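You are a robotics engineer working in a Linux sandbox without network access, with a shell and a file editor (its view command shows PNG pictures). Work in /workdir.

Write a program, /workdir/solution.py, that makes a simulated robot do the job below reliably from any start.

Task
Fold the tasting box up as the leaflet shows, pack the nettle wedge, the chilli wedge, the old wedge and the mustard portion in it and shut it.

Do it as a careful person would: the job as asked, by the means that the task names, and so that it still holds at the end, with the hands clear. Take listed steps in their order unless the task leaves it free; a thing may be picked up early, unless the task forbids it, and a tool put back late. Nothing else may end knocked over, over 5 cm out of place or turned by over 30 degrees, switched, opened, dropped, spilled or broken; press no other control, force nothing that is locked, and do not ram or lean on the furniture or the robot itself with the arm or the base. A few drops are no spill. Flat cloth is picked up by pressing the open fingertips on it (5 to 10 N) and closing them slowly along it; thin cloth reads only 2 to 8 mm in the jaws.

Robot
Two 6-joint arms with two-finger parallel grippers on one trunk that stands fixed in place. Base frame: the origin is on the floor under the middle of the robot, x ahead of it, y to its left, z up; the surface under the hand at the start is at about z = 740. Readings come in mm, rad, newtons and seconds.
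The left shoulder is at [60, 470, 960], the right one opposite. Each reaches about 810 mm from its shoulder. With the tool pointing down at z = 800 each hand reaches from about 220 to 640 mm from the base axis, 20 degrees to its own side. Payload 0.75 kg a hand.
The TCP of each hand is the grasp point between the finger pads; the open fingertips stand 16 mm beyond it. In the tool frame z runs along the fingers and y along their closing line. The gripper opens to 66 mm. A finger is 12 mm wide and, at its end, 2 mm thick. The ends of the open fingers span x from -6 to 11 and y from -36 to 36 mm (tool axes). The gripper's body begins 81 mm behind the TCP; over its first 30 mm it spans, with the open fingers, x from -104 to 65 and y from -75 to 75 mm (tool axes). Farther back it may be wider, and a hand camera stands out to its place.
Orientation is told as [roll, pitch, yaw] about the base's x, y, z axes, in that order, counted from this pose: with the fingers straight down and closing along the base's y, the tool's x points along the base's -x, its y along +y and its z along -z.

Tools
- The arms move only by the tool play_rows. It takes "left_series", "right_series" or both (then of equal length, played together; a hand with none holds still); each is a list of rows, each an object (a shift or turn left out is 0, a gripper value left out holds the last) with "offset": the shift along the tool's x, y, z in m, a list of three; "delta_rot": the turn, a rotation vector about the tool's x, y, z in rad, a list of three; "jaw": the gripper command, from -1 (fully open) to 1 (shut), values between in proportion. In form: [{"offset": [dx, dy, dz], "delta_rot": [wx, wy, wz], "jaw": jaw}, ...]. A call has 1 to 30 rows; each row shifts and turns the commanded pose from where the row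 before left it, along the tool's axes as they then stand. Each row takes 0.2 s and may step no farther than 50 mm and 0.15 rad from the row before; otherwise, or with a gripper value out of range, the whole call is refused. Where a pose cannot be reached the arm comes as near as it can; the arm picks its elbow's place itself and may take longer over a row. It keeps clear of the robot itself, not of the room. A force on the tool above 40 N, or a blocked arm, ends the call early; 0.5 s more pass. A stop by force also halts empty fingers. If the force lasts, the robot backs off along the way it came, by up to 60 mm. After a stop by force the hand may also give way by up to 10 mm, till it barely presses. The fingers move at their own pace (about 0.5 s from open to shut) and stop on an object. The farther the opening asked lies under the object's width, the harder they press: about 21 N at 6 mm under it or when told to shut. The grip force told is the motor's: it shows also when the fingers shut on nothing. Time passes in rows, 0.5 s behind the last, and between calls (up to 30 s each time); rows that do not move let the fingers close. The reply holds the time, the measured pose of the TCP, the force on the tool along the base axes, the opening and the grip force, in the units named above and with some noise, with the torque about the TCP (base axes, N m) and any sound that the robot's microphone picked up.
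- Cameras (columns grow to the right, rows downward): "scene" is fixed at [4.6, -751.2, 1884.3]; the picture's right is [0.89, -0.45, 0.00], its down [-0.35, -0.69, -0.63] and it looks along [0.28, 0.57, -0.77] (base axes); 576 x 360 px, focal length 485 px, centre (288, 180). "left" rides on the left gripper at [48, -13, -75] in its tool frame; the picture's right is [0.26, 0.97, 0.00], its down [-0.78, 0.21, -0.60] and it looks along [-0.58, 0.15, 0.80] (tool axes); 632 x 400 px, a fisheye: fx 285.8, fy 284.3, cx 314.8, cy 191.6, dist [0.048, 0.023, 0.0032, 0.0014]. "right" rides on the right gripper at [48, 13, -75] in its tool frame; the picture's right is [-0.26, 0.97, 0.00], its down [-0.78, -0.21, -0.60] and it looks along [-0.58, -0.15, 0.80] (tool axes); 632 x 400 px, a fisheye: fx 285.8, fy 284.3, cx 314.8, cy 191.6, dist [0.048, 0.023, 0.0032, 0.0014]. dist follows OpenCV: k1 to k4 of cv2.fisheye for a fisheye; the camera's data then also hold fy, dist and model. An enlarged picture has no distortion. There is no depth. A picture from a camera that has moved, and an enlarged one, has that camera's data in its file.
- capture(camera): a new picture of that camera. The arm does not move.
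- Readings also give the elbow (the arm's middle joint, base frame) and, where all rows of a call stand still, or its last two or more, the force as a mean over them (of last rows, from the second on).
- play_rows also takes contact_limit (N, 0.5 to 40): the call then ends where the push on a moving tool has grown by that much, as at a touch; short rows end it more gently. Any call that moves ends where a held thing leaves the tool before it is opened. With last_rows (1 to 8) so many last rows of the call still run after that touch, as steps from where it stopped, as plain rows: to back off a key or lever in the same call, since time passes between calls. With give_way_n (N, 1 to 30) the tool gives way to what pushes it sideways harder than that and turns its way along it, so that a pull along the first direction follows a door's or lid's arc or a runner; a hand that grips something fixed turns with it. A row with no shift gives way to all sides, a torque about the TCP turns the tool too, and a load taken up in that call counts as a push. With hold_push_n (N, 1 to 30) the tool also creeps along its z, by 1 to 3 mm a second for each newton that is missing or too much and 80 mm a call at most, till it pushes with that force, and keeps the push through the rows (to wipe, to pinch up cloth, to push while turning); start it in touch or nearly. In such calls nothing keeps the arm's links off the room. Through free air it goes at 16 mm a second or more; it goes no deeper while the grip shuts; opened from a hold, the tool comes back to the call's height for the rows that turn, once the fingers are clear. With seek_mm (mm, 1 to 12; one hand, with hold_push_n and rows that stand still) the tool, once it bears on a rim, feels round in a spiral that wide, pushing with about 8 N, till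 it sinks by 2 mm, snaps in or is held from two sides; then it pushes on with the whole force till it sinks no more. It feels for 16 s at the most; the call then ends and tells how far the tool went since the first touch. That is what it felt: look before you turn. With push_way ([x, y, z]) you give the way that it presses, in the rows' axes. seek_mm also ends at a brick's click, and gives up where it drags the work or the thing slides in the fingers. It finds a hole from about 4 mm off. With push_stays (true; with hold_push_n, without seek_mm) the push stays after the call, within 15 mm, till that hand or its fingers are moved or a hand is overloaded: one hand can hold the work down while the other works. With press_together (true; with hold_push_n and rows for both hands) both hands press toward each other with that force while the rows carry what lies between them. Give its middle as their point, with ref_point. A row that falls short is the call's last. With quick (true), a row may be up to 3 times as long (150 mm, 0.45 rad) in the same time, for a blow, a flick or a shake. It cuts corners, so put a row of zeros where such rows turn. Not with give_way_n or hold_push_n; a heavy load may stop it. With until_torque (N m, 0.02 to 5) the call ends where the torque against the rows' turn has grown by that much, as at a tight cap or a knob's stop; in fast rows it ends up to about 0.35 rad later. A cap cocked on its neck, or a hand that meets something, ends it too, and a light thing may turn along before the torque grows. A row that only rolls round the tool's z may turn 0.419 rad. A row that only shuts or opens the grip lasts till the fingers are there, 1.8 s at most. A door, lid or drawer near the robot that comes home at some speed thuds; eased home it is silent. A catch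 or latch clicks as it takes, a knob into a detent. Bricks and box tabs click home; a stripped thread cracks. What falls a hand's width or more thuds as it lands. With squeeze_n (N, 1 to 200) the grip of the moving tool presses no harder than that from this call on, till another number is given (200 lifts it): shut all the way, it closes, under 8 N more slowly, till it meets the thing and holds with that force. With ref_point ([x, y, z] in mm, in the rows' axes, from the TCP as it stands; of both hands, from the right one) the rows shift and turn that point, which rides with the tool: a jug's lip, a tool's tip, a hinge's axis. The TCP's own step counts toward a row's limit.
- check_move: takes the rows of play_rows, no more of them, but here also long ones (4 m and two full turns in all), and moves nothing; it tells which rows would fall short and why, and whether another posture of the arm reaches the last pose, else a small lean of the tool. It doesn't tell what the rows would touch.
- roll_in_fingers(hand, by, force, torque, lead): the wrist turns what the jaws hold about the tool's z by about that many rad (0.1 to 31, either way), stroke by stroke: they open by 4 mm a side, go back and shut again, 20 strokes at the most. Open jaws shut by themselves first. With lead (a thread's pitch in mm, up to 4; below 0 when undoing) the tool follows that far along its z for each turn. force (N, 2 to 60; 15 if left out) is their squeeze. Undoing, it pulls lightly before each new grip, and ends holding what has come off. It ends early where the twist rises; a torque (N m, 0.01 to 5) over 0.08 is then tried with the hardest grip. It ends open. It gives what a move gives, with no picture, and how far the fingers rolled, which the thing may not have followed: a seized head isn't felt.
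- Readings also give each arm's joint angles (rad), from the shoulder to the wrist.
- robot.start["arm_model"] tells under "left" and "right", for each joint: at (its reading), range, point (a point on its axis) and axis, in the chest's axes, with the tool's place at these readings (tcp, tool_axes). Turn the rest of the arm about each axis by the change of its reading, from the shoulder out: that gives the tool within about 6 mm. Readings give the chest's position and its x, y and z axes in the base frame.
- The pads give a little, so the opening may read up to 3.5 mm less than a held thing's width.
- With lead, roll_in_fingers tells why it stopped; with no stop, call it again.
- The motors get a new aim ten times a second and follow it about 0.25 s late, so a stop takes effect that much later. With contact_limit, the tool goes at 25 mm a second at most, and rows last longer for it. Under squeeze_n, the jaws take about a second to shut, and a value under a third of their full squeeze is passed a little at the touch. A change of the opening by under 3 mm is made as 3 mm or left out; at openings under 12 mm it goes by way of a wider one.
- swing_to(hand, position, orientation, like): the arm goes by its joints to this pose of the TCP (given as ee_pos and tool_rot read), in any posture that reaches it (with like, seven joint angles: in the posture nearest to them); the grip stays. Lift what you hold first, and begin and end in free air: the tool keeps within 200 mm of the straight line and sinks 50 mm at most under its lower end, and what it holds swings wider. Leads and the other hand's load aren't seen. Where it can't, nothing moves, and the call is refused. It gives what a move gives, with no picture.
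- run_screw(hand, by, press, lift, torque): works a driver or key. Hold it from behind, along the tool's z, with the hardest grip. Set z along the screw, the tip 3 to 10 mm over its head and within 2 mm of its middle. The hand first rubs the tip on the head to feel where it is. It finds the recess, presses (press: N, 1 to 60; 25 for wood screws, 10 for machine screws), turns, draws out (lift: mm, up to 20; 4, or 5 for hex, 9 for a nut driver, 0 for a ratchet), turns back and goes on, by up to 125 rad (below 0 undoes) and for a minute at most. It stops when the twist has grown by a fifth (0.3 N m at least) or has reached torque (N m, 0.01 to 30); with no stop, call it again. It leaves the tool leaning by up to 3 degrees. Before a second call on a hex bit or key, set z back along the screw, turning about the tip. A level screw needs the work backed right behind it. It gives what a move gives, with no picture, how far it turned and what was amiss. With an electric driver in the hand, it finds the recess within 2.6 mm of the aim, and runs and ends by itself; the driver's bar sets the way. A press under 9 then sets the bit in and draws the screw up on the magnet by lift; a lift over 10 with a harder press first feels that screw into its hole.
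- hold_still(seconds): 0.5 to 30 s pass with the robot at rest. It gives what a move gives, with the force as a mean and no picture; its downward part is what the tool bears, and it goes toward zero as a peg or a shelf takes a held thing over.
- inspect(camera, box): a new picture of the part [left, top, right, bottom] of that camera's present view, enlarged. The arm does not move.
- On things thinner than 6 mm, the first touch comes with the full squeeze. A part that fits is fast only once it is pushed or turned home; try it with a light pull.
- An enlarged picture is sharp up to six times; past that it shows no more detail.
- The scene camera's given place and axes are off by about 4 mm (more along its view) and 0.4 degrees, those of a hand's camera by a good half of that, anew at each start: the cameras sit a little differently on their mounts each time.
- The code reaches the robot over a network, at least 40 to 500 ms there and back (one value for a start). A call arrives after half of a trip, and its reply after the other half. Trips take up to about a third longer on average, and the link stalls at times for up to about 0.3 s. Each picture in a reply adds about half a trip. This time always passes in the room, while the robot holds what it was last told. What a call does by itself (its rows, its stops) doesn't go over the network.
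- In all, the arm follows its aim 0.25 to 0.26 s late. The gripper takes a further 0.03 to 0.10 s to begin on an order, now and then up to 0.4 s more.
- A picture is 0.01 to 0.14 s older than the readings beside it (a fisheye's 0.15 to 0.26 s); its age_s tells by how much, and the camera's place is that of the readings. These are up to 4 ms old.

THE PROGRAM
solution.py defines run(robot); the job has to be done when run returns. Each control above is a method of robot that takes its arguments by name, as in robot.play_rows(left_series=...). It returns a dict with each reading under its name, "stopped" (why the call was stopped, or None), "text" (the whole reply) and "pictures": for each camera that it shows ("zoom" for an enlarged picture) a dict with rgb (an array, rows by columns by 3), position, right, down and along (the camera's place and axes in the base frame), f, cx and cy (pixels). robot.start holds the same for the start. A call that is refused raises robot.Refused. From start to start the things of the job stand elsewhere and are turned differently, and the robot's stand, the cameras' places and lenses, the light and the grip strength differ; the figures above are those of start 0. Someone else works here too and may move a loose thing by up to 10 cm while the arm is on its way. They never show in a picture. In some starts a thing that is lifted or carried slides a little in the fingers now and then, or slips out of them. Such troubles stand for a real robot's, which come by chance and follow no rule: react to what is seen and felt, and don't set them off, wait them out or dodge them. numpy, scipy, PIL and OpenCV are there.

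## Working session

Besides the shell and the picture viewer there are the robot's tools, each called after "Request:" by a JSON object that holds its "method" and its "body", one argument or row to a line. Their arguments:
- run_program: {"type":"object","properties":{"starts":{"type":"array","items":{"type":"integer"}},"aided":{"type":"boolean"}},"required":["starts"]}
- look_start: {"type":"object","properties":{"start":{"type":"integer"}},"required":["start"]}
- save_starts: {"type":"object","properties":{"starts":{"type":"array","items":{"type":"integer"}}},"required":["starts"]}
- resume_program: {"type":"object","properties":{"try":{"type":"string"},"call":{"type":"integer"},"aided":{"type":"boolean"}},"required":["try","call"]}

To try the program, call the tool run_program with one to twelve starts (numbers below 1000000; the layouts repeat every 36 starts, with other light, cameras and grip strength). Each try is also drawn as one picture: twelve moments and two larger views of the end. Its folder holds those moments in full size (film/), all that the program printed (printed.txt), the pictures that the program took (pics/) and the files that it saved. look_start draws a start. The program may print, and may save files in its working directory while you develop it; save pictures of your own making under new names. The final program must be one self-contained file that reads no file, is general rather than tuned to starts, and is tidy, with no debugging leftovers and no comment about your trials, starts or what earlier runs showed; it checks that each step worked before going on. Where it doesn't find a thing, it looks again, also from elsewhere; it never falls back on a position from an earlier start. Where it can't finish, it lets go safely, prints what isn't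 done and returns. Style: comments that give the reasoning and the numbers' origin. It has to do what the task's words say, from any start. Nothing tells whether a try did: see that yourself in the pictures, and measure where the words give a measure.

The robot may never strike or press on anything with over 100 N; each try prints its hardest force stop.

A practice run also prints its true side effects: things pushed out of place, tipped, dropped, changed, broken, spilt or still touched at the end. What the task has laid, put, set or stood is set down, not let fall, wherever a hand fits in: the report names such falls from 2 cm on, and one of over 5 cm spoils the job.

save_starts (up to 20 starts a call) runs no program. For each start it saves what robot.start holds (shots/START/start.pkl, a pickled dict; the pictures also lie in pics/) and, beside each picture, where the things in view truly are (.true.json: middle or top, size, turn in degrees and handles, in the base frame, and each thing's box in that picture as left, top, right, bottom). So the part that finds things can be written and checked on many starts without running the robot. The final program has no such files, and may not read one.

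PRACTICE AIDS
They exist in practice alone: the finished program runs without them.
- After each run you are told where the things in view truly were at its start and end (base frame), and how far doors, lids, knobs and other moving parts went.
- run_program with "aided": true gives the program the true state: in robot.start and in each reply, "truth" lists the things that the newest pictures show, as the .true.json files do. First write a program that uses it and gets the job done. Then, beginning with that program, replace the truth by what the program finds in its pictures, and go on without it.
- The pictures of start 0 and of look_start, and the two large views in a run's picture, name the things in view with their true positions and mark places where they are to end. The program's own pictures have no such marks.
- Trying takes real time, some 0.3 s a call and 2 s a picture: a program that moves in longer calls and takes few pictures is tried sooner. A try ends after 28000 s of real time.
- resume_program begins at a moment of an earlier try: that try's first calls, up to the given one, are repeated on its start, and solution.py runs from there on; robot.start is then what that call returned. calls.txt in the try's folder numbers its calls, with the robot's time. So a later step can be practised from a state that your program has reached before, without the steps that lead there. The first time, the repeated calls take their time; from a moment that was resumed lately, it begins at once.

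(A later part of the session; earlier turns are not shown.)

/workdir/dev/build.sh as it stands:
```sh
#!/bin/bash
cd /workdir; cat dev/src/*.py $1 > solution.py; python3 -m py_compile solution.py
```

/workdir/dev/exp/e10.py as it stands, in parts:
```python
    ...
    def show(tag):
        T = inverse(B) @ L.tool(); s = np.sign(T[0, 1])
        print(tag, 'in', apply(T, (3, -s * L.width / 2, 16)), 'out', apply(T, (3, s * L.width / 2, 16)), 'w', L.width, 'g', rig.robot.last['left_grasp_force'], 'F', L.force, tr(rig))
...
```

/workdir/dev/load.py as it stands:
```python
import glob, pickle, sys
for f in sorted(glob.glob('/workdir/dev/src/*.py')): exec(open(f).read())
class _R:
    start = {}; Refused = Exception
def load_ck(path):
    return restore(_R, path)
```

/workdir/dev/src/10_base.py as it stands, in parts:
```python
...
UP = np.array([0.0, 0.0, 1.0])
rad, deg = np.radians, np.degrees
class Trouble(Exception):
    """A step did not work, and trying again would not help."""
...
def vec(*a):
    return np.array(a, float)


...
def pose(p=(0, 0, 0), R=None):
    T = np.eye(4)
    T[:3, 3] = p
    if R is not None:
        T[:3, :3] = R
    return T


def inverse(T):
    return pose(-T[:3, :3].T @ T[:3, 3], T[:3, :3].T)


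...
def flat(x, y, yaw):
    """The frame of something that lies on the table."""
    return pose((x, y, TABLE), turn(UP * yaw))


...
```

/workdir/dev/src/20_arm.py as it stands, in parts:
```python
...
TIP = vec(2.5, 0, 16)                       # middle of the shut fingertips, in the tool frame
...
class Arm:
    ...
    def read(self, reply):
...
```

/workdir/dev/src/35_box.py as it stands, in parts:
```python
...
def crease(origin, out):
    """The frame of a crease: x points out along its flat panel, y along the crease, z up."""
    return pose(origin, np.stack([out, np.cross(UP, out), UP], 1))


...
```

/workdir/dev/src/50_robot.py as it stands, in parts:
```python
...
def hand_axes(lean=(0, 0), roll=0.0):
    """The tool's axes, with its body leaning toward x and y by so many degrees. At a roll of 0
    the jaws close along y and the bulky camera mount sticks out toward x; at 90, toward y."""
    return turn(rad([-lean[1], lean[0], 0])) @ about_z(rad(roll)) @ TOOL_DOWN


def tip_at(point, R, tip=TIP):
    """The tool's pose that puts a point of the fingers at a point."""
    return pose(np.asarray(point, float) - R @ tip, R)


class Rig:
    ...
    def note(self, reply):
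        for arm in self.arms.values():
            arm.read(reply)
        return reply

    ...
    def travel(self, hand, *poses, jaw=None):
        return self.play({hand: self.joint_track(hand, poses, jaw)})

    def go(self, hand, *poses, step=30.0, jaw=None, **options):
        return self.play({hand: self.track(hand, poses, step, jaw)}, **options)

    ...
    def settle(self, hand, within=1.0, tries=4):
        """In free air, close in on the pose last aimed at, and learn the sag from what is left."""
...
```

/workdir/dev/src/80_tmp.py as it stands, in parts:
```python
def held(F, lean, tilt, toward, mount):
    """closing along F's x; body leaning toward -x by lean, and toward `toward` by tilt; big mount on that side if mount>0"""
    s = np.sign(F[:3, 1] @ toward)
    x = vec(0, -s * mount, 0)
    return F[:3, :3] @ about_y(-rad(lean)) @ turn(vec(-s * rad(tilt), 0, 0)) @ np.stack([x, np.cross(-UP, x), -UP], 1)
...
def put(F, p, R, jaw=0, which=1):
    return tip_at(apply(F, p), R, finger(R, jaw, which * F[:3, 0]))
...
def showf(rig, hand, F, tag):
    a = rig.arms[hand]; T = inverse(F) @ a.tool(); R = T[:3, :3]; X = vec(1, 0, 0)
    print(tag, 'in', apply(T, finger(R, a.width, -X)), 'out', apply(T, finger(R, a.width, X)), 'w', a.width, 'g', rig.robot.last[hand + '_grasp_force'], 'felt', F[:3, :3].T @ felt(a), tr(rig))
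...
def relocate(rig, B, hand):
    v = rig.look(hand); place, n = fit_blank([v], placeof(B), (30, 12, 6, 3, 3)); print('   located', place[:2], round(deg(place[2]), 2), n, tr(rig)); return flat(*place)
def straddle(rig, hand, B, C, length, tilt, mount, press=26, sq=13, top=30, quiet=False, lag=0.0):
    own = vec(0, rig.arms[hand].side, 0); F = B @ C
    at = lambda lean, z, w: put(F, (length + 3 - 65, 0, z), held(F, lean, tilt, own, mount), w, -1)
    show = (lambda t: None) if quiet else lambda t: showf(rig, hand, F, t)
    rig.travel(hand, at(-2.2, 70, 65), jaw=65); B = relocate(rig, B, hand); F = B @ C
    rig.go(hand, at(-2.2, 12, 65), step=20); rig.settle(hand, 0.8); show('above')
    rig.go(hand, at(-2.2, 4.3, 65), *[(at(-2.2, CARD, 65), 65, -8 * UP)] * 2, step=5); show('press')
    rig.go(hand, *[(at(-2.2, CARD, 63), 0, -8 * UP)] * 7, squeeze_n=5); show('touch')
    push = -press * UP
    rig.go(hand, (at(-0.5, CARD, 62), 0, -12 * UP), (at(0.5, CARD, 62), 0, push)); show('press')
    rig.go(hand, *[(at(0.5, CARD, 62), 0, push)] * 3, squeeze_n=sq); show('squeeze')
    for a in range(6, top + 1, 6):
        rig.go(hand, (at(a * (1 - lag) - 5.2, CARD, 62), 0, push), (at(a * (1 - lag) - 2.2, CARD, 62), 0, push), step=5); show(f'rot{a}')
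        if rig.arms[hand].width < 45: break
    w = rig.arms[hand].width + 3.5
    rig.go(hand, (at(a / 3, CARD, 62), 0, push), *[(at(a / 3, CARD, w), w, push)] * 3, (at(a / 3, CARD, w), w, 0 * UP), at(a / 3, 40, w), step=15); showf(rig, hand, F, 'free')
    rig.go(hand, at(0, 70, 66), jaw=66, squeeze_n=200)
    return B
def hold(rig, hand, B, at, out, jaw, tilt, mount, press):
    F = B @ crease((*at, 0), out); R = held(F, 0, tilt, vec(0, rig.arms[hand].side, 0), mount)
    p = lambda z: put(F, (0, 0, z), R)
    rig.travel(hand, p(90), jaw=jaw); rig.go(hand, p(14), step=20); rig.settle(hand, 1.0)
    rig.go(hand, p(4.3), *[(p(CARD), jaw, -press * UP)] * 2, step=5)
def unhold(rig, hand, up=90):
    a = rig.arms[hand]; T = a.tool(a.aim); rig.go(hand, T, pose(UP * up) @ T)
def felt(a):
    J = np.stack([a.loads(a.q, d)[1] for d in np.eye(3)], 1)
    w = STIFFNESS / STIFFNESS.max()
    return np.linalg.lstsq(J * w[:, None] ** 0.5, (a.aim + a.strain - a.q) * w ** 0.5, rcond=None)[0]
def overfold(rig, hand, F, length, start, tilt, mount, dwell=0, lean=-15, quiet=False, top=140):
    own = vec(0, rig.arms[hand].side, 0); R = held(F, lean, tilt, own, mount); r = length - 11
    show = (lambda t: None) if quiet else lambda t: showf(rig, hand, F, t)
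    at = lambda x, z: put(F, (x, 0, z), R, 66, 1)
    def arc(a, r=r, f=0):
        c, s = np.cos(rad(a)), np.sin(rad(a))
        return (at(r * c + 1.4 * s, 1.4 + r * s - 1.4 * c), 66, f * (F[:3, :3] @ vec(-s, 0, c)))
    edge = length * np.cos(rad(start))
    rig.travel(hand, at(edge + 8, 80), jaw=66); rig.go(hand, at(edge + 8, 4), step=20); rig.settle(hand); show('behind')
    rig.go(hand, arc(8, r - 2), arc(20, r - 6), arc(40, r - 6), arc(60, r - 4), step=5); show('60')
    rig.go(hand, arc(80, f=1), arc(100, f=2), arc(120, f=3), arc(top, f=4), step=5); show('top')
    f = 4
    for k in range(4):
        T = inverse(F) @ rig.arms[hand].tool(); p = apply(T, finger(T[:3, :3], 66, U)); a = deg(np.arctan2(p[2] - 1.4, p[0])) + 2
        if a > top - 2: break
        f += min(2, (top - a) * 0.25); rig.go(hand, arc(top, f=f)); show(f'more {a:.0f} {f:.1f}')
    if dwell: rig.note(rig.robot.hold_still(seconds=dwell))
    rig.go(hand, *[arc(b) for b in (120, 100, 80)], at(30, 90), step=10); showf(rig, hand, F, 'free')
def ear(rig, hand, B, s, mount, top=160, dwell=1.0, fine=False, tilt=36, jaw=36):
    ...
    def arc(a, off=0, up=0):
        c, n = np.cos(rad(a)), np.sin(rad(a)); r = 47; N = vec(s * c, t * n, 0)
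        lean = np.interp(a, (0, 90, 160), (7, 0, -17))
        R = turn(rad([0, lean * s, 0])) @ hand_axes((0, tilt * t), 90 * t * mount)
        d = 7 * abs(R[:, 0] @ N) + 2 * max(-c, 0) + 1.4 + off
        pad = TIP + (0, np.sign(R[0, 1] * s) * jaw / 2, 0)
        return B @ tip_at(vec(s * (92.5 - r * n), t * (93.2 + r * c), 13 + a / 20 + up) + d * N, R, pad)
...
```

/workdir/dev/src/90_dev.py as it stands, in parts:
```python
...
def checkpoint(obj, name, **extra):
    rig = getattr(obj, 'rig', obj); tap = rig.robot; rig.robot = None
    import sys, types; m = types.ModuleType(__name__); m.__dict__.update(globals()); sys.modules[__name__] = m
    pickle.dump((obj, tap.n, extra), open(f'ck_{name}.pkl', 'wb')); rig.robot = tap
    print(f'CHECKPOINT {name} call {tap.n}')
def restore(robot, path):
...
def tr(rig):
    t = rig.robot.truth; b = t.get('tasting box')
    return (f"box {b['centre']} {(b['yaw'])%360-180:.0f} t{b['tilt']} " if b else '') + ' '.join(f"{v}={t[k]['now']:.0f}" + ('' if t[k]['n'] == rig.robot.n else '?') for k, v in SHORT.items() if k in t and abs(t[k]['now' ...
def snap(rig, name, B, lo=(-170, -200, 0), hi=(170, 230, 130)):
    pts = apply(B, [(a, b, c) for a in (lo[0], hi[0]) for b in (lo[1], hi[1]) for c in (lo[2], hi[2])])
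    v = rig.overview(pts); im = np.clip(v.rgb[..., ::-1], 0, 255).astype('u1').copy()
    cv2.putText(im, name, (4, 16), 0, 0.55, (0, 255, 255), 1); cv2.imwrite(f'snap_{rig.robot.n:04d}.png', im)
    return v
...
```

Request:
{"method": "resume_program", "body": {
  "try": "041_start33",
  "call": 196,
  "aided": true
}}

```text
start 33: the program ran to its end; ended at 390 s after 39 calls; force stops 0; side effects: wj box is still touched; picture: runs/043_start33/film.png
truly, at the start (base frame, mm): tasting box middle [382.0, 36.0, 741.0], turned 179.0 degrees; nettle wedge middle [610.0, 443.0, 752.0], turned -72.0 degrees; tasting box inside top [381.0, 34.0, 743.0], turned 179.0 degrees; chilli wedge middle [277.0, 322.0, 752.0], turned -84.0 degrees; old wedge middle [648.0, -295.0, 752.0], turned 108.0 degrees; mustard portion middle [619.0, -426.0, 752.0], turned 146.0 degrees; tasting box wall top middle [385.0, 189.0, 741.0], turned to -0.0 degrees (shut 90.0, open 0.0); tasting box inner wall middle [386.0, 218.0, 741.0], turned to -0.0 degrees (shut 90.0, open 0.0); tasting box front wall middle [385.0, 159.0, 741.0], turned to -0.0 degrees (shut 90.0, open 0.0); tasting box right front ear middle [267.0, 161.0, 741.0], turned to -0.0 degrees (shut 90.0, open 0.0); tasting box left front ear middle [503.0, 156.0, 741.0], turned to -0.0 degrees (shut 90.0, open 0.0); tasting box right side middle [263.0, 39.0, 741.0], turned to 0.0 degrees (shut 90.0, open 0.0); tasting box left side middle [500.0, 33.0, 741.0], turned to 0.0 degrees (shut 90.0, open 0.0); tasting box right back ear middle [261.0, -84.0, 741.0], turned to 0.0 degrees (shut 90.0, open 0.0); tasting box back wall middle [378.0, -87.0, 741.0], turned to -0.0 degrees (shut 90.0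, open 0.0); tasting box right lid wing middle [268.0, -206.0, 741.0], turned to 0.0 degrees (shut 90.0, open 0.0)
truly, at the end (base frame, mm): tasting box middle [419.0, 51.0, 741.0], turned 179.0 degrees; nettle wedge middle [610.0, 443.0, 752.0], turned -72.0 degrees; tasting box inside top [418.0, 49.0, 743.0], turned 179.0 degrees; chilli wedge middle [277.0, 322.0, 752.0], turned -84.0 degrees; old wedge middle [648.0, -295.0, 752.0], turned 108.0 degrees; mustard portion middle [619.0, -426.0, 752.0], turned 146.0 degrees; tasting box left back ear middle [486.0, -46.0, 774.0], turned to 85.3 degrees (shut 90.0, open 0.0); tasting box front wall middle [420.0, 174.0, 742.0], turned to 0.0 degrees (shut 90.0, open 0.0); tasting box left front ear middle [489.0, 145.0, 774.0], turned to 85.6 degrees (shut 90.0, open 0.0); tasting box right front ear middle [350.0, 149.0, 775.0], turned to 82.8 degrees (shut 90.0, open 0.0); tasting box back wall middle [417.0, -73.0, 742.0], turned to 0.0 degrees (shut 90.0, open 0.0); tasting box wall top middle [421.0, 204.0, 742.0], turned to 0.0 degrees (shut 90.0, open 0.0); tasting box left side middle [516.0, 49.0, 767.0], turned to 76.5 degrees (shut 90.0, open 0.0); tasting box right side middle [320.0, 52.0, 767.0], turned to 75.4 degrees (shut 90.0, open 0.0); tasting box right back ear middle [347.0, -44.0, 775.0], turned to 84.1 degrees (shut 90.0, open 0.0); tasting box inner wall middle [421.0, 233.0, 742.0], turned to -0.0 degrees (shut 90.0, open 0.0)
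truly, parts that move: tasting box wall top turns from 90 (shut) to 0 (open) degrees: -0 at the start, -0 to -0 on the way, 0 at the end; tasting box inner wall turns from 90 (shut) to 0 (open) degrees: -0 at the start, -0 to -0 on the way, -0 at the end; tasting box front wall turns from 90 (shut) to 0 (open) degrees: -0 at the start, -0 to -0 on the way, 0 at the end; tasting box right front ear turns from 90 (shut) to 0 (open) degrees: -0 at the start, -0.6 to 151.8 on the way, 82.8 at the end; tasting box left front ear turns from 90 (shut) to 0 (open) degrees: -0 at the start, -0.6 to 156.6 on the way, 85.6 at the end; tasting box right side turns from 90 (shut) to 0 (open) degrees: 0 at the start, 0 to 82.8 on the way, 75.4 at the end; tasting box left side turns from 90 (shut) to 0 (open) degrees: 0 at the start, 0 to 83 on the way, 76.5 at the end; tasting box right back ear turns from 90 (shut) to 0 (open) degrees: 0 at the start, -0.6 to 152.6 on the way, 84.1 at the end
.2 -43.3  10. ] w 36.1 g 0.9 felt [-1.9  1.3 -0.9] box [419.0, 50.0, 741.0] -1 t0 nS=83 fS=83 nFE=44 fFE=-1 nBE=-1 fBE=-1
a60 in [-72.3 -37.1  11.8] out [-36.2 -37.2  10.3] w 36.1 g 0.5 felt [-2.2  2.9 -1.5] box [419.0, 50.0, 741.0] -1 t0 nS=83 fS=83 nFE=58 fFE=-1 nBE=-1 fBE=-1
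a80 in [-81.8 -24.3  12.3] out [-45.9 -24.3  11.8] w 35.9 g 0.2 felt [-0.9  2.7 -1. ] box [419.0, 50.0, 741.0] -1 t0 nS=83 fS=83 nFE=77 fFE=-1 nBE=-1 fBE=-1
a100 in [-84.4  -9.2  11. ] out [-48.6  -9.1  12.5] w 35.9 g 0.0 felt [-0.9  3.2 -1. ] box [419.0, 50.0, 741.0] -1 t0 nS=83 fS=83 nFE=95 fFE=-1 nBE=-1 fBE=-1
a120 in [-81.    6.8   9.4] out [-45.4   7.   13.9] w 35.9 g 0.1 felt [-1.   3.6 -1.7] box [419.0, 50.0, 741.0] -1 t0 nS=81 fS=83 nFE=114 fFE=-1 nBE=-1 fBE=-1
a140 in [-71.   22.3   7.3] out [-35.9  22.5  14.8] w 35.9 g 0.1 felt [-0.1  2.5 -0.6] box [419.0, 50.0, 741.0] -1 t0 nS=79 fS=83 nFE=133 fFE=-1 nBE=-1 fBE=-1
a160 in [-56.1  32.4   5.4] out [-21.7  32.7  15.6] w 35.9 g 0.0 felt [ 0.5  2.3 -0.2] box [419.0, 50.0, 741.0] -1 t0 nS=75 fS=83 nFE=152 fFE=-1 nBE=-1 fBE=-1
free in [-77.  -34.9  72.2] out [-41.1 -34.6  71. ] w 35.9 g 0.0 felt [-0.3  2.  -0.3] box [419.0, 50.0, 741.0] -1 t0 nS=75 fS=83 nFE=83 fFE=-1 nBE=-1 fBE=-1
   !! call 213 {'l.rail-near front ear': 11}
round in [-52.8 -33.8   6. ] out [-18.5 -33.7  16.4] w 35.9 g 0.1 felt [ 3.3 -4.1 -3. ] box [419.0, 50.0, 741.0] -1 t0 nS=75 fS=76 nFE=83 fFE=156 nBE=-1 fBE=-1
free in [-74.8  35.4  70.6] out [-38.9  35.7  69.2] w 35.9 g 0.1 felt [-0.8 -0.9  2. ] box [419.0, 50.0, 741.0] -1 t0 nS=75 fS=76 nFE=83 fFE=86 nBE=-1 fBE=-1
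   !! call 220 {'l.fbase-near front ear': 2}
   !! call 223 {'l.fbase-far front ear': -5}
   !! call 224 {'l.fbase-far front ear': -4}
round in [-55.3 -35.2   5.3] out [-20.9 -35.4  15.8] w 35.9 g 0.1 felt [1.  0.4 1.1] box [419.0, 51.0, 741.0] -1 t0 nS=75 fS=76 nFE=83 fFE=86 nBE=152 fBE=-1
free in [-77.1  30.3  73.1] out [-41.   30.4  72. ] w 36.1 g 0.1 felt [2.1 3.3 2.3] box [419.0, 51.0, 741.0] -1 t0 nS=75 fS=76 nFE=83 fFE=86 nBE=84 fBE=-1
   !! call 232 {'l.fbase-far front ear': -4, 'r.rail-near back ear': 10}
round in [-54.1  37.2   4.9] out [-19.7  37.4  15.2] w 35.9 g 0.0 felt [-1.2 -1.8  1.9] box [419.0, 51.0, 741.0] -1 t0 nS=75 fS=76 nFE=83 fFE=86 nBE=84 fBE=155
   !! call 234 {'l.fbase-far front ear': -4}
free in [-75.3 -32.4  72. ] out [-39.2 -32.5  70.8] w 36.1 g 0.1 felt [-0.9 -0.7  1.2] box [419.0, 51.0, 741.0] -1 t0 nS=75 fS=76 nFE=83 fFE=86 nBE=84 fBE=85
CHECKPOINT ears call 235
```

```bash
cd /workdir/dev
cat >> src/80_tmp.py <<'EOF'
def front(rig, B, fine=True, roll=0, u=0):
    hand = 'left'; F = B @ crease((0, 0, 0), V)
    def at(v, z, lean, w):
        R = hand_axes((0, lean), roll); return (B @ tip_at((u, v, z), R, TIP - (0, np.sign(R[1, 1]) * w / 2, 0)), w, 0 * UP)
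    def run_(tag, goals, step=6, **k):
        for g in ([[g] for g in goals] if fine else [goals]):
            rig.go(hand, *g, step=step, **k); showf(rig, hand, F, tag)
            if np.linalg.norm(felt(rig.arms[hand])) > 22: raise Trouble('jam')
    rig.travel(hand, at(225, 70, 40, 0)[0], jaw=0); rig.go(hand, at(225, 10, 40, 0), step=20); rig.settle(hand, 0.8)
    run_('scoop', [at(222, 2, 40, 0), at(205, 2, 40, 0), at(188, 4, 40, 0)])
    run_('lift', [at(96.5 + 88 * np.cos(rad(a)), 1.4 + 88 * np.sin(rad(a)), 38, w) for a, w in ((15, 0), (30, 12), (45, 30), (60, 45), (75, 60), (92, 60))])
    snap(rig, 'up', B)
    run_('over', [at(91 - r * np.cos(rad(p)), 54.4 - r * np.sin(rad(p)), lean, w) for p, r, lean, w in ((-65, 36, 35, 60), (-45, 37, 35, 60), (-22, 38, 30, 54), (0, 38, 22, 48), (20, 38, 16, 45), (40, 38, 10, 39))], 5)
    snap(rig, 'over', B)
    run_('down', [at(91 - r * np.cos(rad(p)), 54.4 - r * np.sin(rad(p)), lean, w) for p, r, lean, w in ((55, 38, 6, 30), (70, 39, 3, 21), (80, 40, 0, 14))], 5)
    T = at(88.5, 14, 0, 9)[0]
    run_('pinch', [(T, 9, 0 * UP), (T, 0, 0 * UP), (T, 0, 0 * UP)])
    rig.go(hand, *[(T, 30, 0 * UP)] * 3, pose(UP * 70) @ T); showf(rig, hand, F, 'free')
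EOF
cat > exp/e18.py <<'EOF'
def run(robot):
    rig, ex = restore(robot, '/workdir/runs/043_start33/ck_ears.pkl'); B = flat(420, 52.5, rad(-1))
    unhold(rig, 'left')
    rig.travel('left', B @ tip_at((0, 180, 90), hand_axes()))
    hold(rig, 'right', B, (0, -30), U, 50, 22, 1, 22)
    for top in (18, 30): straddle(rig, 'left', B, crease((0, 156.4, 0), V), 53, 0, 1, top=top, quiet=False)
    snap(rig, 'lifted', B)
    checkpoint(rig, 'edge', B=B)
    front(rig, B)
    snap(rig, 'front', B)
    checkpoint(rig, 'front', B=B)
EOF
python3 - <<'EOF'
s=open('src/80_tmp.py').read()
s=s.replace("    own = vec(0, rig.arms[hand].side, 0); F = B @ C\n    at = lambda lean, z, w","    own = vec(0, rig.arms[hand].side, 0) if abs(C[0, 0]) > 0.5 else U; F = B @ C\n    at = lambda lean, z, w")
s=s.replace("rig.travel(hand, at(-2.2, 70, 65), jaw=65); B = relocate(rig, B, hand); F = B @ C","rig.travel(hand, at(-2.2, 70, 65), jaw=65)")
open('src/80_tmp.py','w').write(s)
EOF
cd ..; python3 dev/dry.py dev/exp/e18.py 2>&1 | tail; dev/build.sh dev/exp/e18.py
```

```text
left [ -43.   25.   81.  -65.   37. -116.] [-10.  42. 115.   7.  63.  45.]
right [ 37.  39.  59.  12.  46. -73.] [ 50.  56.  84.  39.  58. 136.]
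```

Request:
{"method": "resume_program", "body": {
  "try": "043_start33",
  "call": 235,
  "aided": true
}}

```text
start 33: the program crashed; ended at 480 s after 57 calls; force stops 0; side effects: wj box is still touched; wj box inner is still touched; picture: runs/044_start33/film.png
truly, at the start (base frame, mm): tasting box middle [382.0, 36.0, 741.0], turned 179.0 degrees; nettle wedge middle [610.0, 443.0, 752.0], turned -72.0 degrees; tasting box inside top [381.0, 34.0, 743.0], turned 179.0 degrees; chilli wedge middle [277.0, 322.0, 752.0], turned -84.0 degrees; old wedge middle [648.0, -295.0, 752.0], turned 108.0 degrees; mustard portion middle [619.0, -426.0, 752.0], turned 146.0 degrees; tasting box wall top middle [385.0, 189.0, 741.0], turned to -0.0 degrees (shut 90.0, open 0.0); tasting box inner wall middle [386.0, 218.0, 741.0], turned to -0.0 degrees (shut 90.0, open 0.0); tasting box front wall middle [385.0, 159.0, 741.0], turned to -0.0 degrees (shut 90.0, open 0.0); tasting box right front ear middle [267.0, 161.0, 741.0], turned to -0.0 degrees (shut 90.0, open 0.0); tasting box left front ear middle [503.0, 156.0, 741.0], turned to -0.0 degrees (shut 90.0, open 0.0); tasting box right side middle [263.0, 39.0, 741.0], turned to 0.0 degrees (shut 90.0, open 0.0); tasting box left side middle [500.0, 33.0, 741.0], turned to 0.0 degrees (shut 90.0, open 0.0); tasting box right back ear middle [261.0, -84.0, 741.0], turned to 0.0 degrees (shut 90.0, open 0.0); tasting box back wall middle [378.0, -87.0, 741.0], turned to -0.0 degrees (shut 90.0, open 0.0); tasting box right lid wing middle [268.0, -206.0, 741.0], turned to 0.0 degrees (shut 90.0, open 0.0)
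truly, at the end (base frame, mm): tasting box middle [422.0, 45.0, 741.0], turned 178.0 degrees; nettle wedge middle [610.0, 443.0, 752.0], turned -72.0 degrees; tasting box inside top [422.0, 43.0, 743.0], turned 178.0 degrees; chilli wedge middle [277.0, 322.0, 752.0], turned -84.0 degrees; old wedge middle [648.0, -295.0, 752.0], turned 108.0 degrees; mustard portion middle [619.0, -426.0, 752.0], turned 146.0 degrees; tasting box wall top middle [425.0, 135.0, 797.0], turned to 29.5 degrees (shut 90.0, open 0.0); tasting box inner wall middle [424.0, 107.0, 803.0], turned to 49.4 degrees (shut 90.0, open 0.0); tasting box front wall middle [425.0, 139.0, 768.0], turned to 95.1 degrees (shut 90.0, open 0.0); tasting box left front ear middle [496.0, 124.0, 773.0], turned to 114.0 degrees (shut 90.0, open 0.0); tasting box right front ear middle [354.0, 129.0, 773.0], turned to 112.2 degrees (shut 90.0, open 0.0); tasting box back wall middle [418.0, -78.0, 741.0], turned to 0.0 degrees (shut 90.0, open 0.0); tasting box left back ear middle [487.0, -53.0, 774.0], turned to 85.2 degrees (shut 90.0, open 0.0); tasting box right back ear middle [350.0, -49.0, 774.0], turned to 84.0 degrees (shut 90.0, open 0.0); tasting box left side middle [519.0, 42.0, 768.0], turned to 77.2 degrees (shut 90.0, open 0.0); tasting box right side middle [324.0, 48.0, 768.0], turned to 77.3 degrees (shut 90.0, open 0.0)
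truly, parts that move: tasting box wall top turns from 90 (shut) to 0 (open) degrees: -0 at the start, -0 to 30.3 on the way, 29.5 at the end; tasting box inner wall turns from 90 (shut) to 0 (open) degrees: -0 at the start, -0 to 49.4 on the way, 49.4 at the end; tasting box front wall turns from 90 (shut) to 0 (open) degrees: -0 at the start, -0.1 to 95.1 on the way, 95.1 at the end; tasting box right front ear turns from 90 (shut) to 0 (open) degrees: -0 at the start, -0.6 to 151.8 on the way, 112.2 at the end; tasting box left front ear turns from 90 (shut) to 0 (open) degrees: -0 at the start, -0.6 to 156.6 on the way, 114 at the end; tasting box right side turns from 90 (shut) to 0 (open) degrees: 0 at the start, 0 to 82.8 on the way, 77.3 at the end; tasting box left side turns from 90 (shut) to 0 (open) degrees: 0 at the start, 0 to 83 on the way, 77.2 at the end; tasting box right back ear turns from 90 (shut) to 0 (open) degrees: 0 at the start, -0.6 to 152.6 on the way, 84 at the end
9] box [421.0, 45.0, 741.0] -2 t0 nS=75 fS=76 nFE=83 fFE=86 nBE=84 fBE=85 FW=18 WT=21 IW=34
lift in [146.9  -3.8  78.9] out [182.4  -3.2  51.4] w 44.9 g 0.0 felt [-4.1 -0.  -2.9] box [421.0, 45.0, 741.0] -2 t0 nS=75 fS=76 nFE=83 fFE=86 nBE=84 fBE=85 FW=31 WT=22 IW=35
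lift in [122.6   0.   87.7] out [169.8  -0.1  51. ] w 59.8 g 0.0 felt [-3.  -1.1 -3.1] box [421.0, 45.0, 741.0] -2 t0 nS=75 fS=76 nFE=83 fFE=86 nBE=84 fBE=85 FW=54 WT=18 IW=29
lift in [96.6 -0.6 90.6] out [143.6  -0.6  53.5] w 59.8 g 0.1 felt [-2.9 -1.2 -2.8] box [421.0, 45.0, 741.0] -2 t0 nS=75 fS=76 nFE=84 fFE=86 nBE=84 fBE=85 FW=72 WT=17 IW=27
over in [77.1 -0.  89.2] out [126.   -0.   54.7] w 59.8 g 0.1 felt [-1.8 -0.9 -2.9] box [421.0, 45.0, 741.0] -2 t0 nS=75 fS=76 nFE=88 fFE=88 nBE=84 fBE=85 FW=85 WT=16 IW=26
over in [65.5  0.2 84.9] out [114.5   0.2  50.3] w 60.0 g 0.2 felt [-3.3 -2.5 -5.8] box [421.0, 45.0, 741.0] -2 t0 nS=76 fS=76 nFE=95 fFE=95 nBE=84 fBE=85 FW=92 WT=17 IW=29
over in [56.1  0.6 73.1] out [102.5   0.6  45.9] w 53.8 g 0.0 felt [-2.9 -2.3 -5.8] box [421.0, 45.0, 741.0] -2 t0 nS=76 fS=76 nFE=111 fFE=111 nBE=84 fBE=85 FW=95 WT=27 IW=37
over in [54.   0.4 66.7] out [97.8  0.3 48.2] w 47.6 g 0.0 felt [ -9.2  -8.3 -17.2] box [422.0, 45.0, 741.0] -2 t0 nS=76 fS=76 nFE=111 fFE=113 nBE=84 fBE=85 FW=95 WT=30 IW=44
over in [53.5  1.2 64.3] out [95.2  0.7 51.2] w 43.7 g 0.1 felt [-13.4 -13.6 -29.5] box [422.0, 45.0, 741.0] -2 t0 nS=77 fS=77 nFE=112 fFE=114 nBE=84 fBE=85 FW=95 WT=30 IW=49
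Traceback (most recent call last):
  File "solution.py", line 937, in run
    front(rig, B)
    ~~~~~^^^^^^^^
  File "solution.py", line 814, in front
    run_('over', [at(91 - r * np.cos(rad(p)), 54.4 - r * np.sin(rad(p)), lean, w) for p, r, lean, w in ((-65, 36, 35, 60), (-45, 37, 35, 60), (-22, 38, 30, 54), (0, 38, 22, 48), (20, 38, 16, 45), (40, 38, 10, 39))], 5)
    ~~~~^^^^^^^^^^^^^^^^^^^^^^^^^^^^^^^^^^^^^^^^^^^^^^^^^^^^^^^^^^^^^^^^^^^^^^^^^^^^^^^^^^^^^^^^^^^^^^^^^^^^^^^^^^^^^^^^^^^^^^^^^^^^^^^^^^^^^^^^^^^^^^^^^^^^^^^^^^^^^^^^^^^^^^^^^^^^^^^^^^^^^^^^^^^^^^^^^^^^^^^^^^^^^^^^^^
  File "solution.py", line 809, in run_
    if np.linalg.norm(felt(rig.arms[hand])) > 22: raise Trouble('jam')
                                                  ^^^^^^^^^^^^^^^^^^^^
<run_path>.Trouble: jam
```

```bash
cd /workdir; cat > dev/p.sh <<'EOF'
#!/bin/bash
# condensed printed.txt of the last run
d=$(ls -d /workdir/runs/* | tail -1); sed -E 's/box \[([0-9]+)\.0, ([-0-9]+)\.0, ([0-9]+)\.0\]/@\1,\2,\3/; s/ +/ /g; s/\[ /[/g' $d/printed.txt | sed -E "${1:-s/x/x/}" | cut -c1-230
EOF
chmod +x dev/p.sh; dev/p.sh 's/ [nf]BE=[0-9?]+//g'
```

```text
above in [-9. -0.6 12.9] out [55.8 -0.4 10.3] w 64.9 g 0.0 felt [-0.1 0.1 -0.9] @419,50,741 -1 t0 nS=75 fS=76 nFE=83 fFE=86
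press in [-7.9 -0. 2.9] out [56.6 0.1 0.3] w 64.6 g 0.0 felt [-0.6 -0.4 -8.6] @419,50,741 -1 t0 nS=75 fS=76 nFE=83 fFE=86
touch in [-5.9 -0.1 2.9] out [52.3 -0. 0.5] w 58.2 g 3.2 felt [-0.6 -0.6 -8.8] @419,50,741 -1 t0 nS=75 fS=76 nFE=83 fFE=86
press in [-6.1 0.2 2.8] out [52.1 0.4 2.9] w 58.2 g 3.7 felt [-0.6 -0.4 -26.3] @419,50,741 -1 t0 nS=75 fS=76 nFE=83 fFE=86 WT=2 IW=1
squeeze in [-6.1 0.2 2.8] out [51.9 0.4 2.9] w 58.0 g 12.2 felt [-0.6 -0.4 -26.3] @419,50,741 -1 t0 nS=75 fS=76 nFE=83 fFE=86 WT=2 IW=1
rot6 in [-5.9 -1.1 3. ] out [51.7 -0.9 6.2] w 57.7 g 12.2 felt [-0.6 -0.2 -26. ] @419,50,741 -1 t0 nS=75 fS=76 nFE=83 fFE=86 WT=3 IW=3
rot12 in [-6. -0.1 2.9] out [50.7 0. 12.4] w 57.5 g 11.4 felt [-0.5 -0.3 -25.9] @419,50,741 -1 t0 nS=75 fS=76 nFE=83 fFE=86 WT=7 IW=6
rot18 in [-5.9 -0.4 3.1] out [49.3 -0.2 18.4] w 57.3 g 12.8 felt [-0.5 -0.3 -25.8] @419,50,741 -1 t0 nS=75 fS=76 nFE=83 fFE=86 WT=10 IW=10
free in [-6.4 -1.5 40.2] out [53.9 -0.9 46.4] w 60.7 g 0.1 felt [-1. 0.5 -0.2] @419,50,741 -1 t0 nS=75 fS=76 nFE=83 fFE=86 WT=1
above in [-9.9 0.2 12.3] out [55.8 0.2 9.6] w 65.8 g 0.0 felt [0. -0.5 -0.5] @419,50,741 -1 t0 nS=75 fS=76 nFE=83 fFE=86 WT=1
press in [-10.2 -0.3 2.7] out [55.6 -0.3 0. ] w 65.8 g 0.0 felt [0.7 0.8 -6.9] @419,50,741 -1 t0 nS=75 fS=76 nFE=83 fFE=86 WT=1
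touch in [-9.3 0. 3.2] out [52.1 0. 0.5] w 61.4 g 6.1 felt [0.8 0.7 -7.4] @419,50,741 -1 t0 nS=75 fS=76 nFE=83 fFE=86 WT=1
press in [-8.9 0.5 2.7] out [52.1 0.8 2.7] w 61.0 g 3.6 felt [0.4 0.4 -25.2] @418,50,741 -1 t0 nS=75 fS=76 nFE=83 fFE=86 WT=2 IW=2
squeeze in [-8.9 0.5 2.7] out [51.8 0.8 2.7] w 60.7 g 12.4 felt [0.5 0.4 -25.1] @418,50,741 -1 t0 nS=75 fS=76 nFE=83 fFE=86 WT=2 IW=2
rot6 in [-8.7 -0.9 2.8] out [51.7 -0.6 6.1] w 60.5 g 11.2 felt [0.5 0.7 -24.8] @418,50,741 -1 t0 nS=75 fS=76 nFE=83 fFE=86 WT=4 IW=4
rot12 in [-9.2 0. 3. ] out [50.3 0.4 12.7] w 60.3 g 10.8 felt [0.6 0.5 -25.1] @418,50,741 -1 t0 nS=75 fS=76 nFE=83 fFE=86 WT=8 IW=7
rot18 in [-9. 0.1 3.1] out [48.7 0.4 18.9] w 59.8 g 12.4 felt [0.6 0.6 -25.2] @418,50,741 -1 t0 nS=75 fS=76 nFE=83 fFE=86 WT=11 IW=11
rot24 in [-9. -0.6 3.4] out [46.3 -0.3 24.8] w 59.3 g 11.0 felt [0.6 0.6 -25.2] @418,50,741 -1 t0 nS=75 fS=76 nFE=83 fFE=86 WT=14 IW=14
rot30 in [-3.5 -0.6 3.7] out [43.8 -0.3 28.9] w 53.6 g 12.5 felt [-0.6 0.3 -24.9] @418,50,741 -1 t0 nS=75 fS=76 nFE=83 fFE=86 WT=12 IW=22
free in [-9.6 0.9 38.8] out [46.3 0.5 48.6] w 56.8 g 0.0 felt [0.6 0.1 1.6] @418,50,741 -1 t0 nS=75 fS=76 nFE=83 fFE=86 WT=1 IW=6
CHECKPOINT edge call 273
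scoop in [222. 1.6 1.4] out [222. 1.6 1.4] w 0.0 g 25.5 felt [0.3 0.2 0.9] @418,50,741 -1 t0 nS=75 fS=76 nFE=83 fFE=86 WT=1 IW=6
scoop in [208. 1.6 1. ] out [208. 1.6 1. ] w 0.0 g 25.9 felt [-2.5 -1.6 -1. ] @418,50,741 -1 t0 nS=75 fS=76 nFE=83 fFE=86 IW=6
scoop in [207.1 -1.5 0.8] out [207.1 -1.5 0.8] w 0.0 g 25.7 felt [-15.8 -8.5 -8.5] @419,49,741 -1 t0 nS=75 fS=76 nFE=83 fFE=86 IW=6
lift in [200.1 -4.3 20.2] out [200.1 -4.3 20.2] w 0.0 g 26.0 felt [-11.9 -2.9 -2.3] @421,47,741 -2 t0 nS=75 fS=76 nFE=83 fFE=86 WT=10 IW=17
lift in [184. -4.3 45.7] out [193.1 -4.2 38.7] w 11.5 g 0.1 felt [-7.3 -1. -4. ] @421,45,741 -2 t0 nS=75 fS=76 nFE=83 fFE=86 FW=7 WT=17 IW=29
lift in [165.7 -3.9 64.4] out [189.4 -3.6 45.9] w 30.1 g 0.0 felt [-4. 0.6 -1.9] @421,45,741 -2 t0 nS=75 fS=76 nFE=83 fFE=86 FW=18 WT=21 IW=34
lift in [146.9 -3.8 78.9] out [182.4 -3.2 51.4] w 44.9 g 0.0 felt [-4.1 -0. -2.9] @421,45,741 -2 t0 nS=75 fS=76 nFE=83 fFE=86 FW=31 WT=22 IW=35
lift in [122.6 0. 87.7] out [169.8 -0.1 51. ] w 59.8 g 0.0 felt [-3. -1.1 -3.1] @421,45,741 -2 t0 nS=75 fS=76 nFE=83 fFE=86 FW=54 WT=18 IW=29
lift in [96.6 -0.6 90.6] out [143.6 -0.6 53.5] w 59.8 g 0.1 felt [-2.9 -1.2 -2.8] @421,45,741 -2 t0 nS=75 fS=76 nFE=84 fFE=86 FW=72 WT=17 IW=27
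over in [77.1 -0. 89.2] out [126. -0. 54.7] w 59.8 g 0.1 felt [-1.8 -0.9 -2.9] @421,45,741 -2 t0 nS=75 fS=76 nFE=88 fFE=88 FW=85 WT=16 IW=26
over in [65.5 0.2 84.9] out [114.5 0.2 50.3] w 60.0 g 0.2 felt [-3.3 -2.5 -5.8] @421,45,741 -2 t0 nS=76 fS=76 nFE=95 fFE=95 FW=92 WT=17 IW=29
over in [56.1 0.6 73.1] out [102.5 0.6 45.9] w 53.8 g 0.0 felt [-2.9 -2.3 -5.8] @421,45,741 -2 t0 nS=76 fS=76 nFE=111 fFE=111 FW=95 WT=27 IW=37
over in [54. 0.4 66.7] out [97.8 0.3 48.2] w 47.6 g 0.0 felt [-9.2 -8.3 -17.2] @422,45,741 -2 t0 nS=76 fS=76 nFE=111 fFE=113 FW=95 WT=30 IW=44
over in [53.5 1.2 64.3] out [95.2 0.7 51.2] w 43.7 g 0.1 felt [-13.4 -13.6 -29.5] @422,45,741 -2 t0 nS=77 fS=77 nFE=112 fFE=114 FW=95 WT=30 IW=49
Traceback (most recent call last):
 File "solution.py", line 937, in run
 front(rig, B)
 ~~~~~^^^^^^^^
 File "solution.py", line 814, in front
 run_('over', [at(91 - r * np.cos(rad(p)), 54.4 - r * np.sin(rad(p)), lean, w) for p, r, lean, w in ((-65, 36, 35, 60), (-45, 37, 35, 60), (-22, 38, 30, 54), (0, 38, 22, 48), (20, 38, 16, 45), (40, 38, 10, 39))], 5)
 ~~~~^^^^^^^^^^^^^^^^^^^^^^^^^^^^^^^^^^^^^^^^^^^^^^^^^^^^^^^^^^^^^^^^^^^^^^^^^^^^^^^^^^^^^^^^^^^^^^^^^^^^^^^^^^^^^^^^^^^^^^^^^^^^^^^^^^^^^^^^^^^^^^^^^^^^^^^^^^^^^^^^^^^^^^^^^^^^^^^^^^^^^^^^^^^^^^^^^^^^^^^^^^^^^^^^^^
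 File "solution.py", line 809, in run_
 if np.linalg.norm(felt(rig.arms[hand])) > 22: raise Trouble('jam')
 ^^^^^^^^^^^^^^^^^^^^
<run_path>.Trouble: jam
```

```bash
cd /workdir/dev
python3 - <<'EOF'
s=open('src/80_tmp.py').read()
s=s.replace("    if dwell: rig.note(rig.robot.hold_still(seconds=dwell))\n    rig.go(hand, *[arc(b)","    for d in ([30] * int(dwell // 30) + [dwell % 30]):\n        if d: rig.note(rig.robot.hold_still(seconds=d)); show('dwell')\n    rig.go(hand, *[arc(b)")
s=s.replace("    for k in range(4):\n        T = inverse(F)","    for k in range(4 if top <= 140 else 7):\n        T = inverse(F)")
s=s.replace("rig.go(hand, arc(8, r - 2), arc(20, r - 6), arc(40, r - 6), arc(60, r - 4), step=5); show('60')","if start < 60: rig.go(hand, arc(8, r - 2), arc(20, r - 6), arc(40, r - 6), arc(60, r - 4), step=5); show('60')\n    else: rig.go(hand, arc(60))")
s=s.replace("rig.go(hand, at(edge + 8, 4), step=20)","rig.go(hand, at(edge + 8, 4) if start < 60 else at(25, 35), step=20)").replace("rig.travel(hand, at(edge + 8, 80), jaw=66)","rig.travel(hand, at(max(edge + 8, 25), 80), jaw=66)")
open('src/80_tmp.py','w').write(s)
EOF
cat > exp/e19.py <<'EOF'
def run(robot):
    rig, ex = restore(robot, '/workdir/runs/039_start33/ck_up.pkl'); B = flat(420, 52.5, rad(-1))
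    away = lambda u: B @ put(crease((u, 170, 0), U), (0, 0, 110), held(crease((0, 0, 0), U), 0, 40, V, -1))
    overfold(rig, 'left', B @ crease((-91.5, 43, 0), -U), 53.5, 83, 42, -1, dwell=90, lean=-10, top=136)
    rig.travel('left', away(-100), away(100))
    overfold(rig, 'left', B @ crease((91.5, 43, 0), U), 53.5, 83, 42, -1, lean=-6, dwell=10, top=152)
    rig.travel('left', away(100))
    rig.note(rig.robot.hold_still(seconds=30)); print(tr(rig))
    checkpoint(rig, 'up', B=B)
EOF
cd ..; python3 dev/dry.py dev/exp/e19.py 2>&1 | tail -5; dev/build.sh dev/exp/e19.py
```

```text
   !! call 190 {'r-q2': 7}
   !! call 200 {'r-q2': 7, 'r.cam-l.finger': 3}
   !! call 201 {'r-q2': 7}

left [ -46.    7.   70. -100.   23.   84.] [-16.  51. 133. -44.  58. 145.]
```

Request:
{"method": "resume_program", "body": {
  "try": "039_start33",
  "call": 189,
  "aided": true
}}

```text
start 33: the program ran to its end; ended at 465 s after 26 calls; force stops 0; side effects: wj box is still touched; picture: runs/045_start33/film.png
truly, at the start (base frame, mm): tasting box middle [382.0, 36.0, 741.0], turned 179.0 degrees; nettle wedge middle [610.0, 443.0, 752.0], turned -72.0 degrees; tasting box inside top [381.0, 34.0, 743.0], turned 179.0 degrees; chilli wedge middle [277.0, 322.0, 752.0], turned -84.0 degrees; old wedge middle [648.0, -295.0, 752.0], turned 108.0 degrees; mustard portion middle [619.0, -426.0, 752.0], turned 146.0 degrees; tasting box wall top middle [385.0, 189.0, 741.0], turned to -0.0 degrees (shut 90.0, open 0.0); tasting box inner wall middle [386.0, 218.0, 741.0], turned to -0.0 degrees (shut 90.0, open 0.0); tasting box front wall middle [385.0, 159.0, 741.0], turned to -0.0 degrees (shut 90.0, open 0.0); tasting box right front ear middle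 [267.0, 161.0, 741.0], turned to -0.0 degrees (shut 90.0, open 0.0); tasting box left front ear middle [503.0, 156.0, 741.0], turned to -0.0 degrees (shut 90.0, open 0.0); tasting box right side middle [263.0, 39.0, 741.0], turned to 0.0 degrees (shut 90.0, open 0.0); tasting box left side middle [500.0, 33.0, 741.0], turned to 0.0 degrees (shut 90.0, open 0.0); tasting box right back ear middle [261.0, -84.0, 741.0], turned to 0.0 degrees (shut 90.0, open 0.0); tasting box back wall middle [378.0, -87.0, 741.0], turned to -0.0 degrees (shut 90.0, open 0.0); tasting box right lid wing middle [268.0, -206.0, 741.0], turned to 0.0 degrees (shut 90.0, open 0.0)
truly, at the end (base frame, mm): tasting box middle [418.0, 49.0, 741.0], turned 179.0 degrees; nettle wedge middle [610.0, 443.0, 752.0], turned -72.0 degrees; tasting box inside top [418.0, 48.0, 743.0], turned 179.0 degrees; chilli wedge middle [277.0, 322.0, 752.0], turned -84.0 degrees; old wedge middle [648.0, -295.0, 752.0], turned 108.0 degrees; mustard portion middle [619.0, -426.0, 752.0], turned 146.0 degrees; tasting box left side middle [507.0, 48.0, 768.0], turned to 95.4 degrees (shut 90.0, open 0.0); tasting box right side middle [323.0, 50.0, 768.0], turned to 82.8 degrees (shut 90.0, open 0.0); tasting box front wall middle [419.0, 173.0, 741.0], turned to -0.0 degrees (shut 90.0, open 0.0); tasting box left front ear middle [528.0, 163.0, 770.0], turned to -42.1 degrees (shut 90.0, open 0.0); tasting box wall top middle [420.0, 202.0, 742.0], turned to 0.0 degrees (shut 90.0, open 0.0); tasting box right front ear middle [324.0, 173.0, 768.0], turned to -0.8 degrees (shut 90.0, open 0.0); tasting box back wall middle [417.0, -74.0, 741.0], turned to 0.0 degrees (shut 90.0, open 0.0); tasting box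 inner wall middle [420.0, 232.0, 742.0], turned to -0.0 degrees (shut 90.0, open 0.0); tasting box right back ear middle [322.0, -72.0, 768.0], turned to -0.8 degrees (shut 90.0, open 0.0); tasting box left back ear middle [525.0, -67.0, 770.0], turned to -42.1 degrees (shut 90.0, open 0.0)
truly, parts that move: tasting box wall top turns from 90 (shut) to 0 (open) degrees: -0 at the start, -0 to -0 on the way, 0 at the end; tasting box inner wall turns from 90 (shut) to 0 (open) degrees: -0 at the start, -0 to -0 on the way, -0 at the end; tasting box front wall turns from 90 (shut) to 0 (open) degrees: -0 at the start, -0 to -0 on the way, -0 at the end; tasting box right front ear turns from 90 (shut) to 0 (open) degrees: -0 at the start, -6.7 to -0 on the way, -0.8 at the end; tasting box left front ear turns from 90 (shut) to 0 (open) degrees: -0 at the start, -74.9 to -0 on the way, -42.1 at the end; tasting box right side turns from 90 (shut) to 0 (open) degrees: 0 at the start, 0 to 137.9 on the way, 82.8 at the end; tasting box left side turns from 90 (shut) to 0 (open) degrees: 0 at the start, 0 to 159.8 on the way, 95.4 at the end; tasting box right back ear turns from 90 (shut) to 0 (open) degrees: 0 at the start, -6.7 to 0 on the way, -0.8 at the end
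t [28.4  0.1 89. ] w 66.0 g 0.1 felt [ 2.8 -3.8  3.5] box [419.0, 49.0, 741.0] -1 t0 nS=83 fS=83 nFE=-1 fFE=-1 nBE=-1 fBE=-1
   !! call 199 {'r-q2': 7}
behind in [-40.8  -0.   41.3] out [24.9 -0.4 34.7] w 66.0 g 0.0 felt [-0.4  0.4  0.5] box [419.0, 49.0, 741.0] -1 t0 nS=83 fS=83 nFE=-1 fFE=-1 nBE=-1 fBE=-1
   !! call 204 {'r-q2': 7, 'l.fbase-far front ear': 8}
top in [-94.8  -1.3  34. ] out [-29.   -1.2  28.6] w 66.0 g 0.4 felt [-6.8  3.8 -3.4] box [419.0, 49.0, 741.0] -1 t0 nS=83 fS=138 nFE=-1 fFE=-5 nBE=-1 fBE=-5
   !! call 205 {'r-q2': 7, 'r.fbase-far side': 7}
more 139 6.0 in [-95.8  -1.   32.8] out [-30.   -1.2  27.5] w 66.0 g 0.1 felt [-7.4  3.6 -4.6] box [419.0, 49.0, 741.0] -1 t0 nS=83 fS=140 nFE=-1 fFE=-9 nBE=-1 fBE=-9
more 141 8.0 in [-96.7  -0.7  31.6] out [-30.9  -1.3  26.6] w 66.0 g 0.5 felt [-8.1  3.6 -5.7] box [419.0, 49.0, 741.0] -1 t0 nS=83 fS=142 nFE=-1 fFE=-14 nBE=-1 fBE=-14
   !! call 207 {'r-q2': 7, 'r.fbase-far side': 8}
more 143 10.0 in [-97.1  -0.6  31.2] out [-31.3  -1.2  26.2] w 66.0 g 0.5 felt [-8.8  3.5 -7.4] box [419.0, 49.0, 741.0] -1 t0 nS=83 fS=142 nFE=-1 fFE=-16 nBE=-1 fBE=-16
   !! call 208 {'r-q2': 7, 'r.fbase-far side': 9}
more 144 12.0 in [-97.8  -0.4  30.8] out [-32.   -1.1  25.8] w 66.0 g 0.2 felt [-9.2  3.1 -9.3] box [419.0, 49.0, 741.0] -1 t0 nS=83 fS=143 nFE=-1 fFE=-19 nBE=-1 fBE=-18
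more 145 13.8 in [-98.8   0.1  29.3] out [-33.   -1.   24.4] w 66.0 g 0.2 felt [ -9.9   3.1 -10. ] box [419.0, 49.0, 741.0] -1 t0 nS=83 fS=146 nFE=-1 fFE=-24 nBE=-1 fBE=-24
   !! call 210 {'l.cam-far front ear': 12, 'r-q2': 7, 'r.fbase-far side': 11}
more 147 15.1 in [-100.1    0.5   28.1] out [-34.3  -0.8  23.1] w 66.0 g 0.4 felt [ -9.8   2.6 -10.8] box [419.0, 49.0, 741.0] -1 t0 nS=83 fS=148 nFE=-1 fFE=-31 nBE=-1 fBE=-30
   !! call 211 {'r-q2': 7}
more 150 15.6 in [-101.     0.5   26.9] out [-35.2  -0.9  21.7] w 66.0 g 0.7 felt [-10.3   3.1 -10.1] box [419.0, 49.0, 741.0] -1 t0 nS=83 fS=150 nFE=-1 fFE=-40 nBE=-1 fBE=-40
dwell in [-105.4    1.3   22.1] out [-39.7  -0.2  16.1] w 66.0 g 0.2 felt [-9.4  3.1 -7. ] box [418.0, 49.0, 741.0] -1 t0 nS=83 fS=160 nFE=-1 fFE=-75 nBE=-1 fBE=-75
   !! call 213 {'l.fbase-far front ear': -4, 'r-q2': 7, 'r.cam-l.finger': 3}
free in [-34.1   1.5  96.4] out [31.5  1.9 89.6] w 66.0 g 0.1 felt [-0.6 -0.2  0.3] box [418.0, 49.0, 741.0] -1 t0 nS=83 fS=95 nFE=-1 fFE=-42 nBE=-1 fBE=-42
   !! call 214 {'r-q2': 7}
box [418.0, 49.0, 741.0] -1 t0 nS=83 fS=95 nFE=-1 fFE=-42 nBE=-1 fBE=-42
CHECKPOINT up call 215
```

```bash
cd /workdir; dev/p.sh 's/ in \[[^]]*\]//' | head -12
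```

```text
 !! call 190 {'r-q2': 7}
behind out [24.3 -0.2 35.1] w 66.0 g 0.0 felt [0.4 -0.1 0.2] @419,50,741 -1 t0 nS=83 fS=83 nFE=-1 fFE=-1 nBE=-1 fBE=-1
 !! call 194 {'r-q2': 7, 'l.fbase-near front ear': 8}
top out [-28.9 -0.9 31.9] w 66.0 g 0.7 felt [-4.7 2.7 -4.9] @419,50,741 -1 t0 nS=135 fS=83 nFE=-1 fFE=-1 nBE=-1 fBE=-1
dwell out [-30.5 -0.5 30.6] w 66.0 g 0.8 felt [-1. -1.8 -0.3] @419,50,741 -1 t0 nS=138 fS=83 nFE=-6 fFE=-1 nBE=-6 fBE=-1
dwell out [-31.5 -0.5 30.8] w 66.0 g 0.3 felt [0. -2.8 0.4] @419,49,741 -1 t0 nS=138 fS=83 nFE=-7 fFE=-1 nBE=-7 fBE=-1
dwell out [-31.1 -0.1 30.5] w 66.0 g 0.3 felt [0.3 -3.4 1.1] @419,49,741 -1 t0 nS=138 fS=83 nFE=-7 fFE=-1 nBE=-7 fBE=-1
 !! call 198 {'r-q2': 7, 'r.fbase-near side': 8}
free out [28.4 0.1 89. ] w 66.0 g 0.1 felt [2.8 -3.8 3.5] @419,49,741 -1 t0 nS=83 fS=83 nFE=-1 fFE=-1 nBE=-1 fBE=-1
 !! call 199 {'r-q2': 7}
behind out [24.9 -0.4 34.7] w 66.0 g 0.0 felt [-0.4 0.4 0.5] @419,49,741 -1 t0 nS=83 fS=83 nFE=-1 fFE=-1 nBE=-1 fBE=-1
 !! call 204 {'r-q2': 7, 'l.fbase-far front ear': 8}
```

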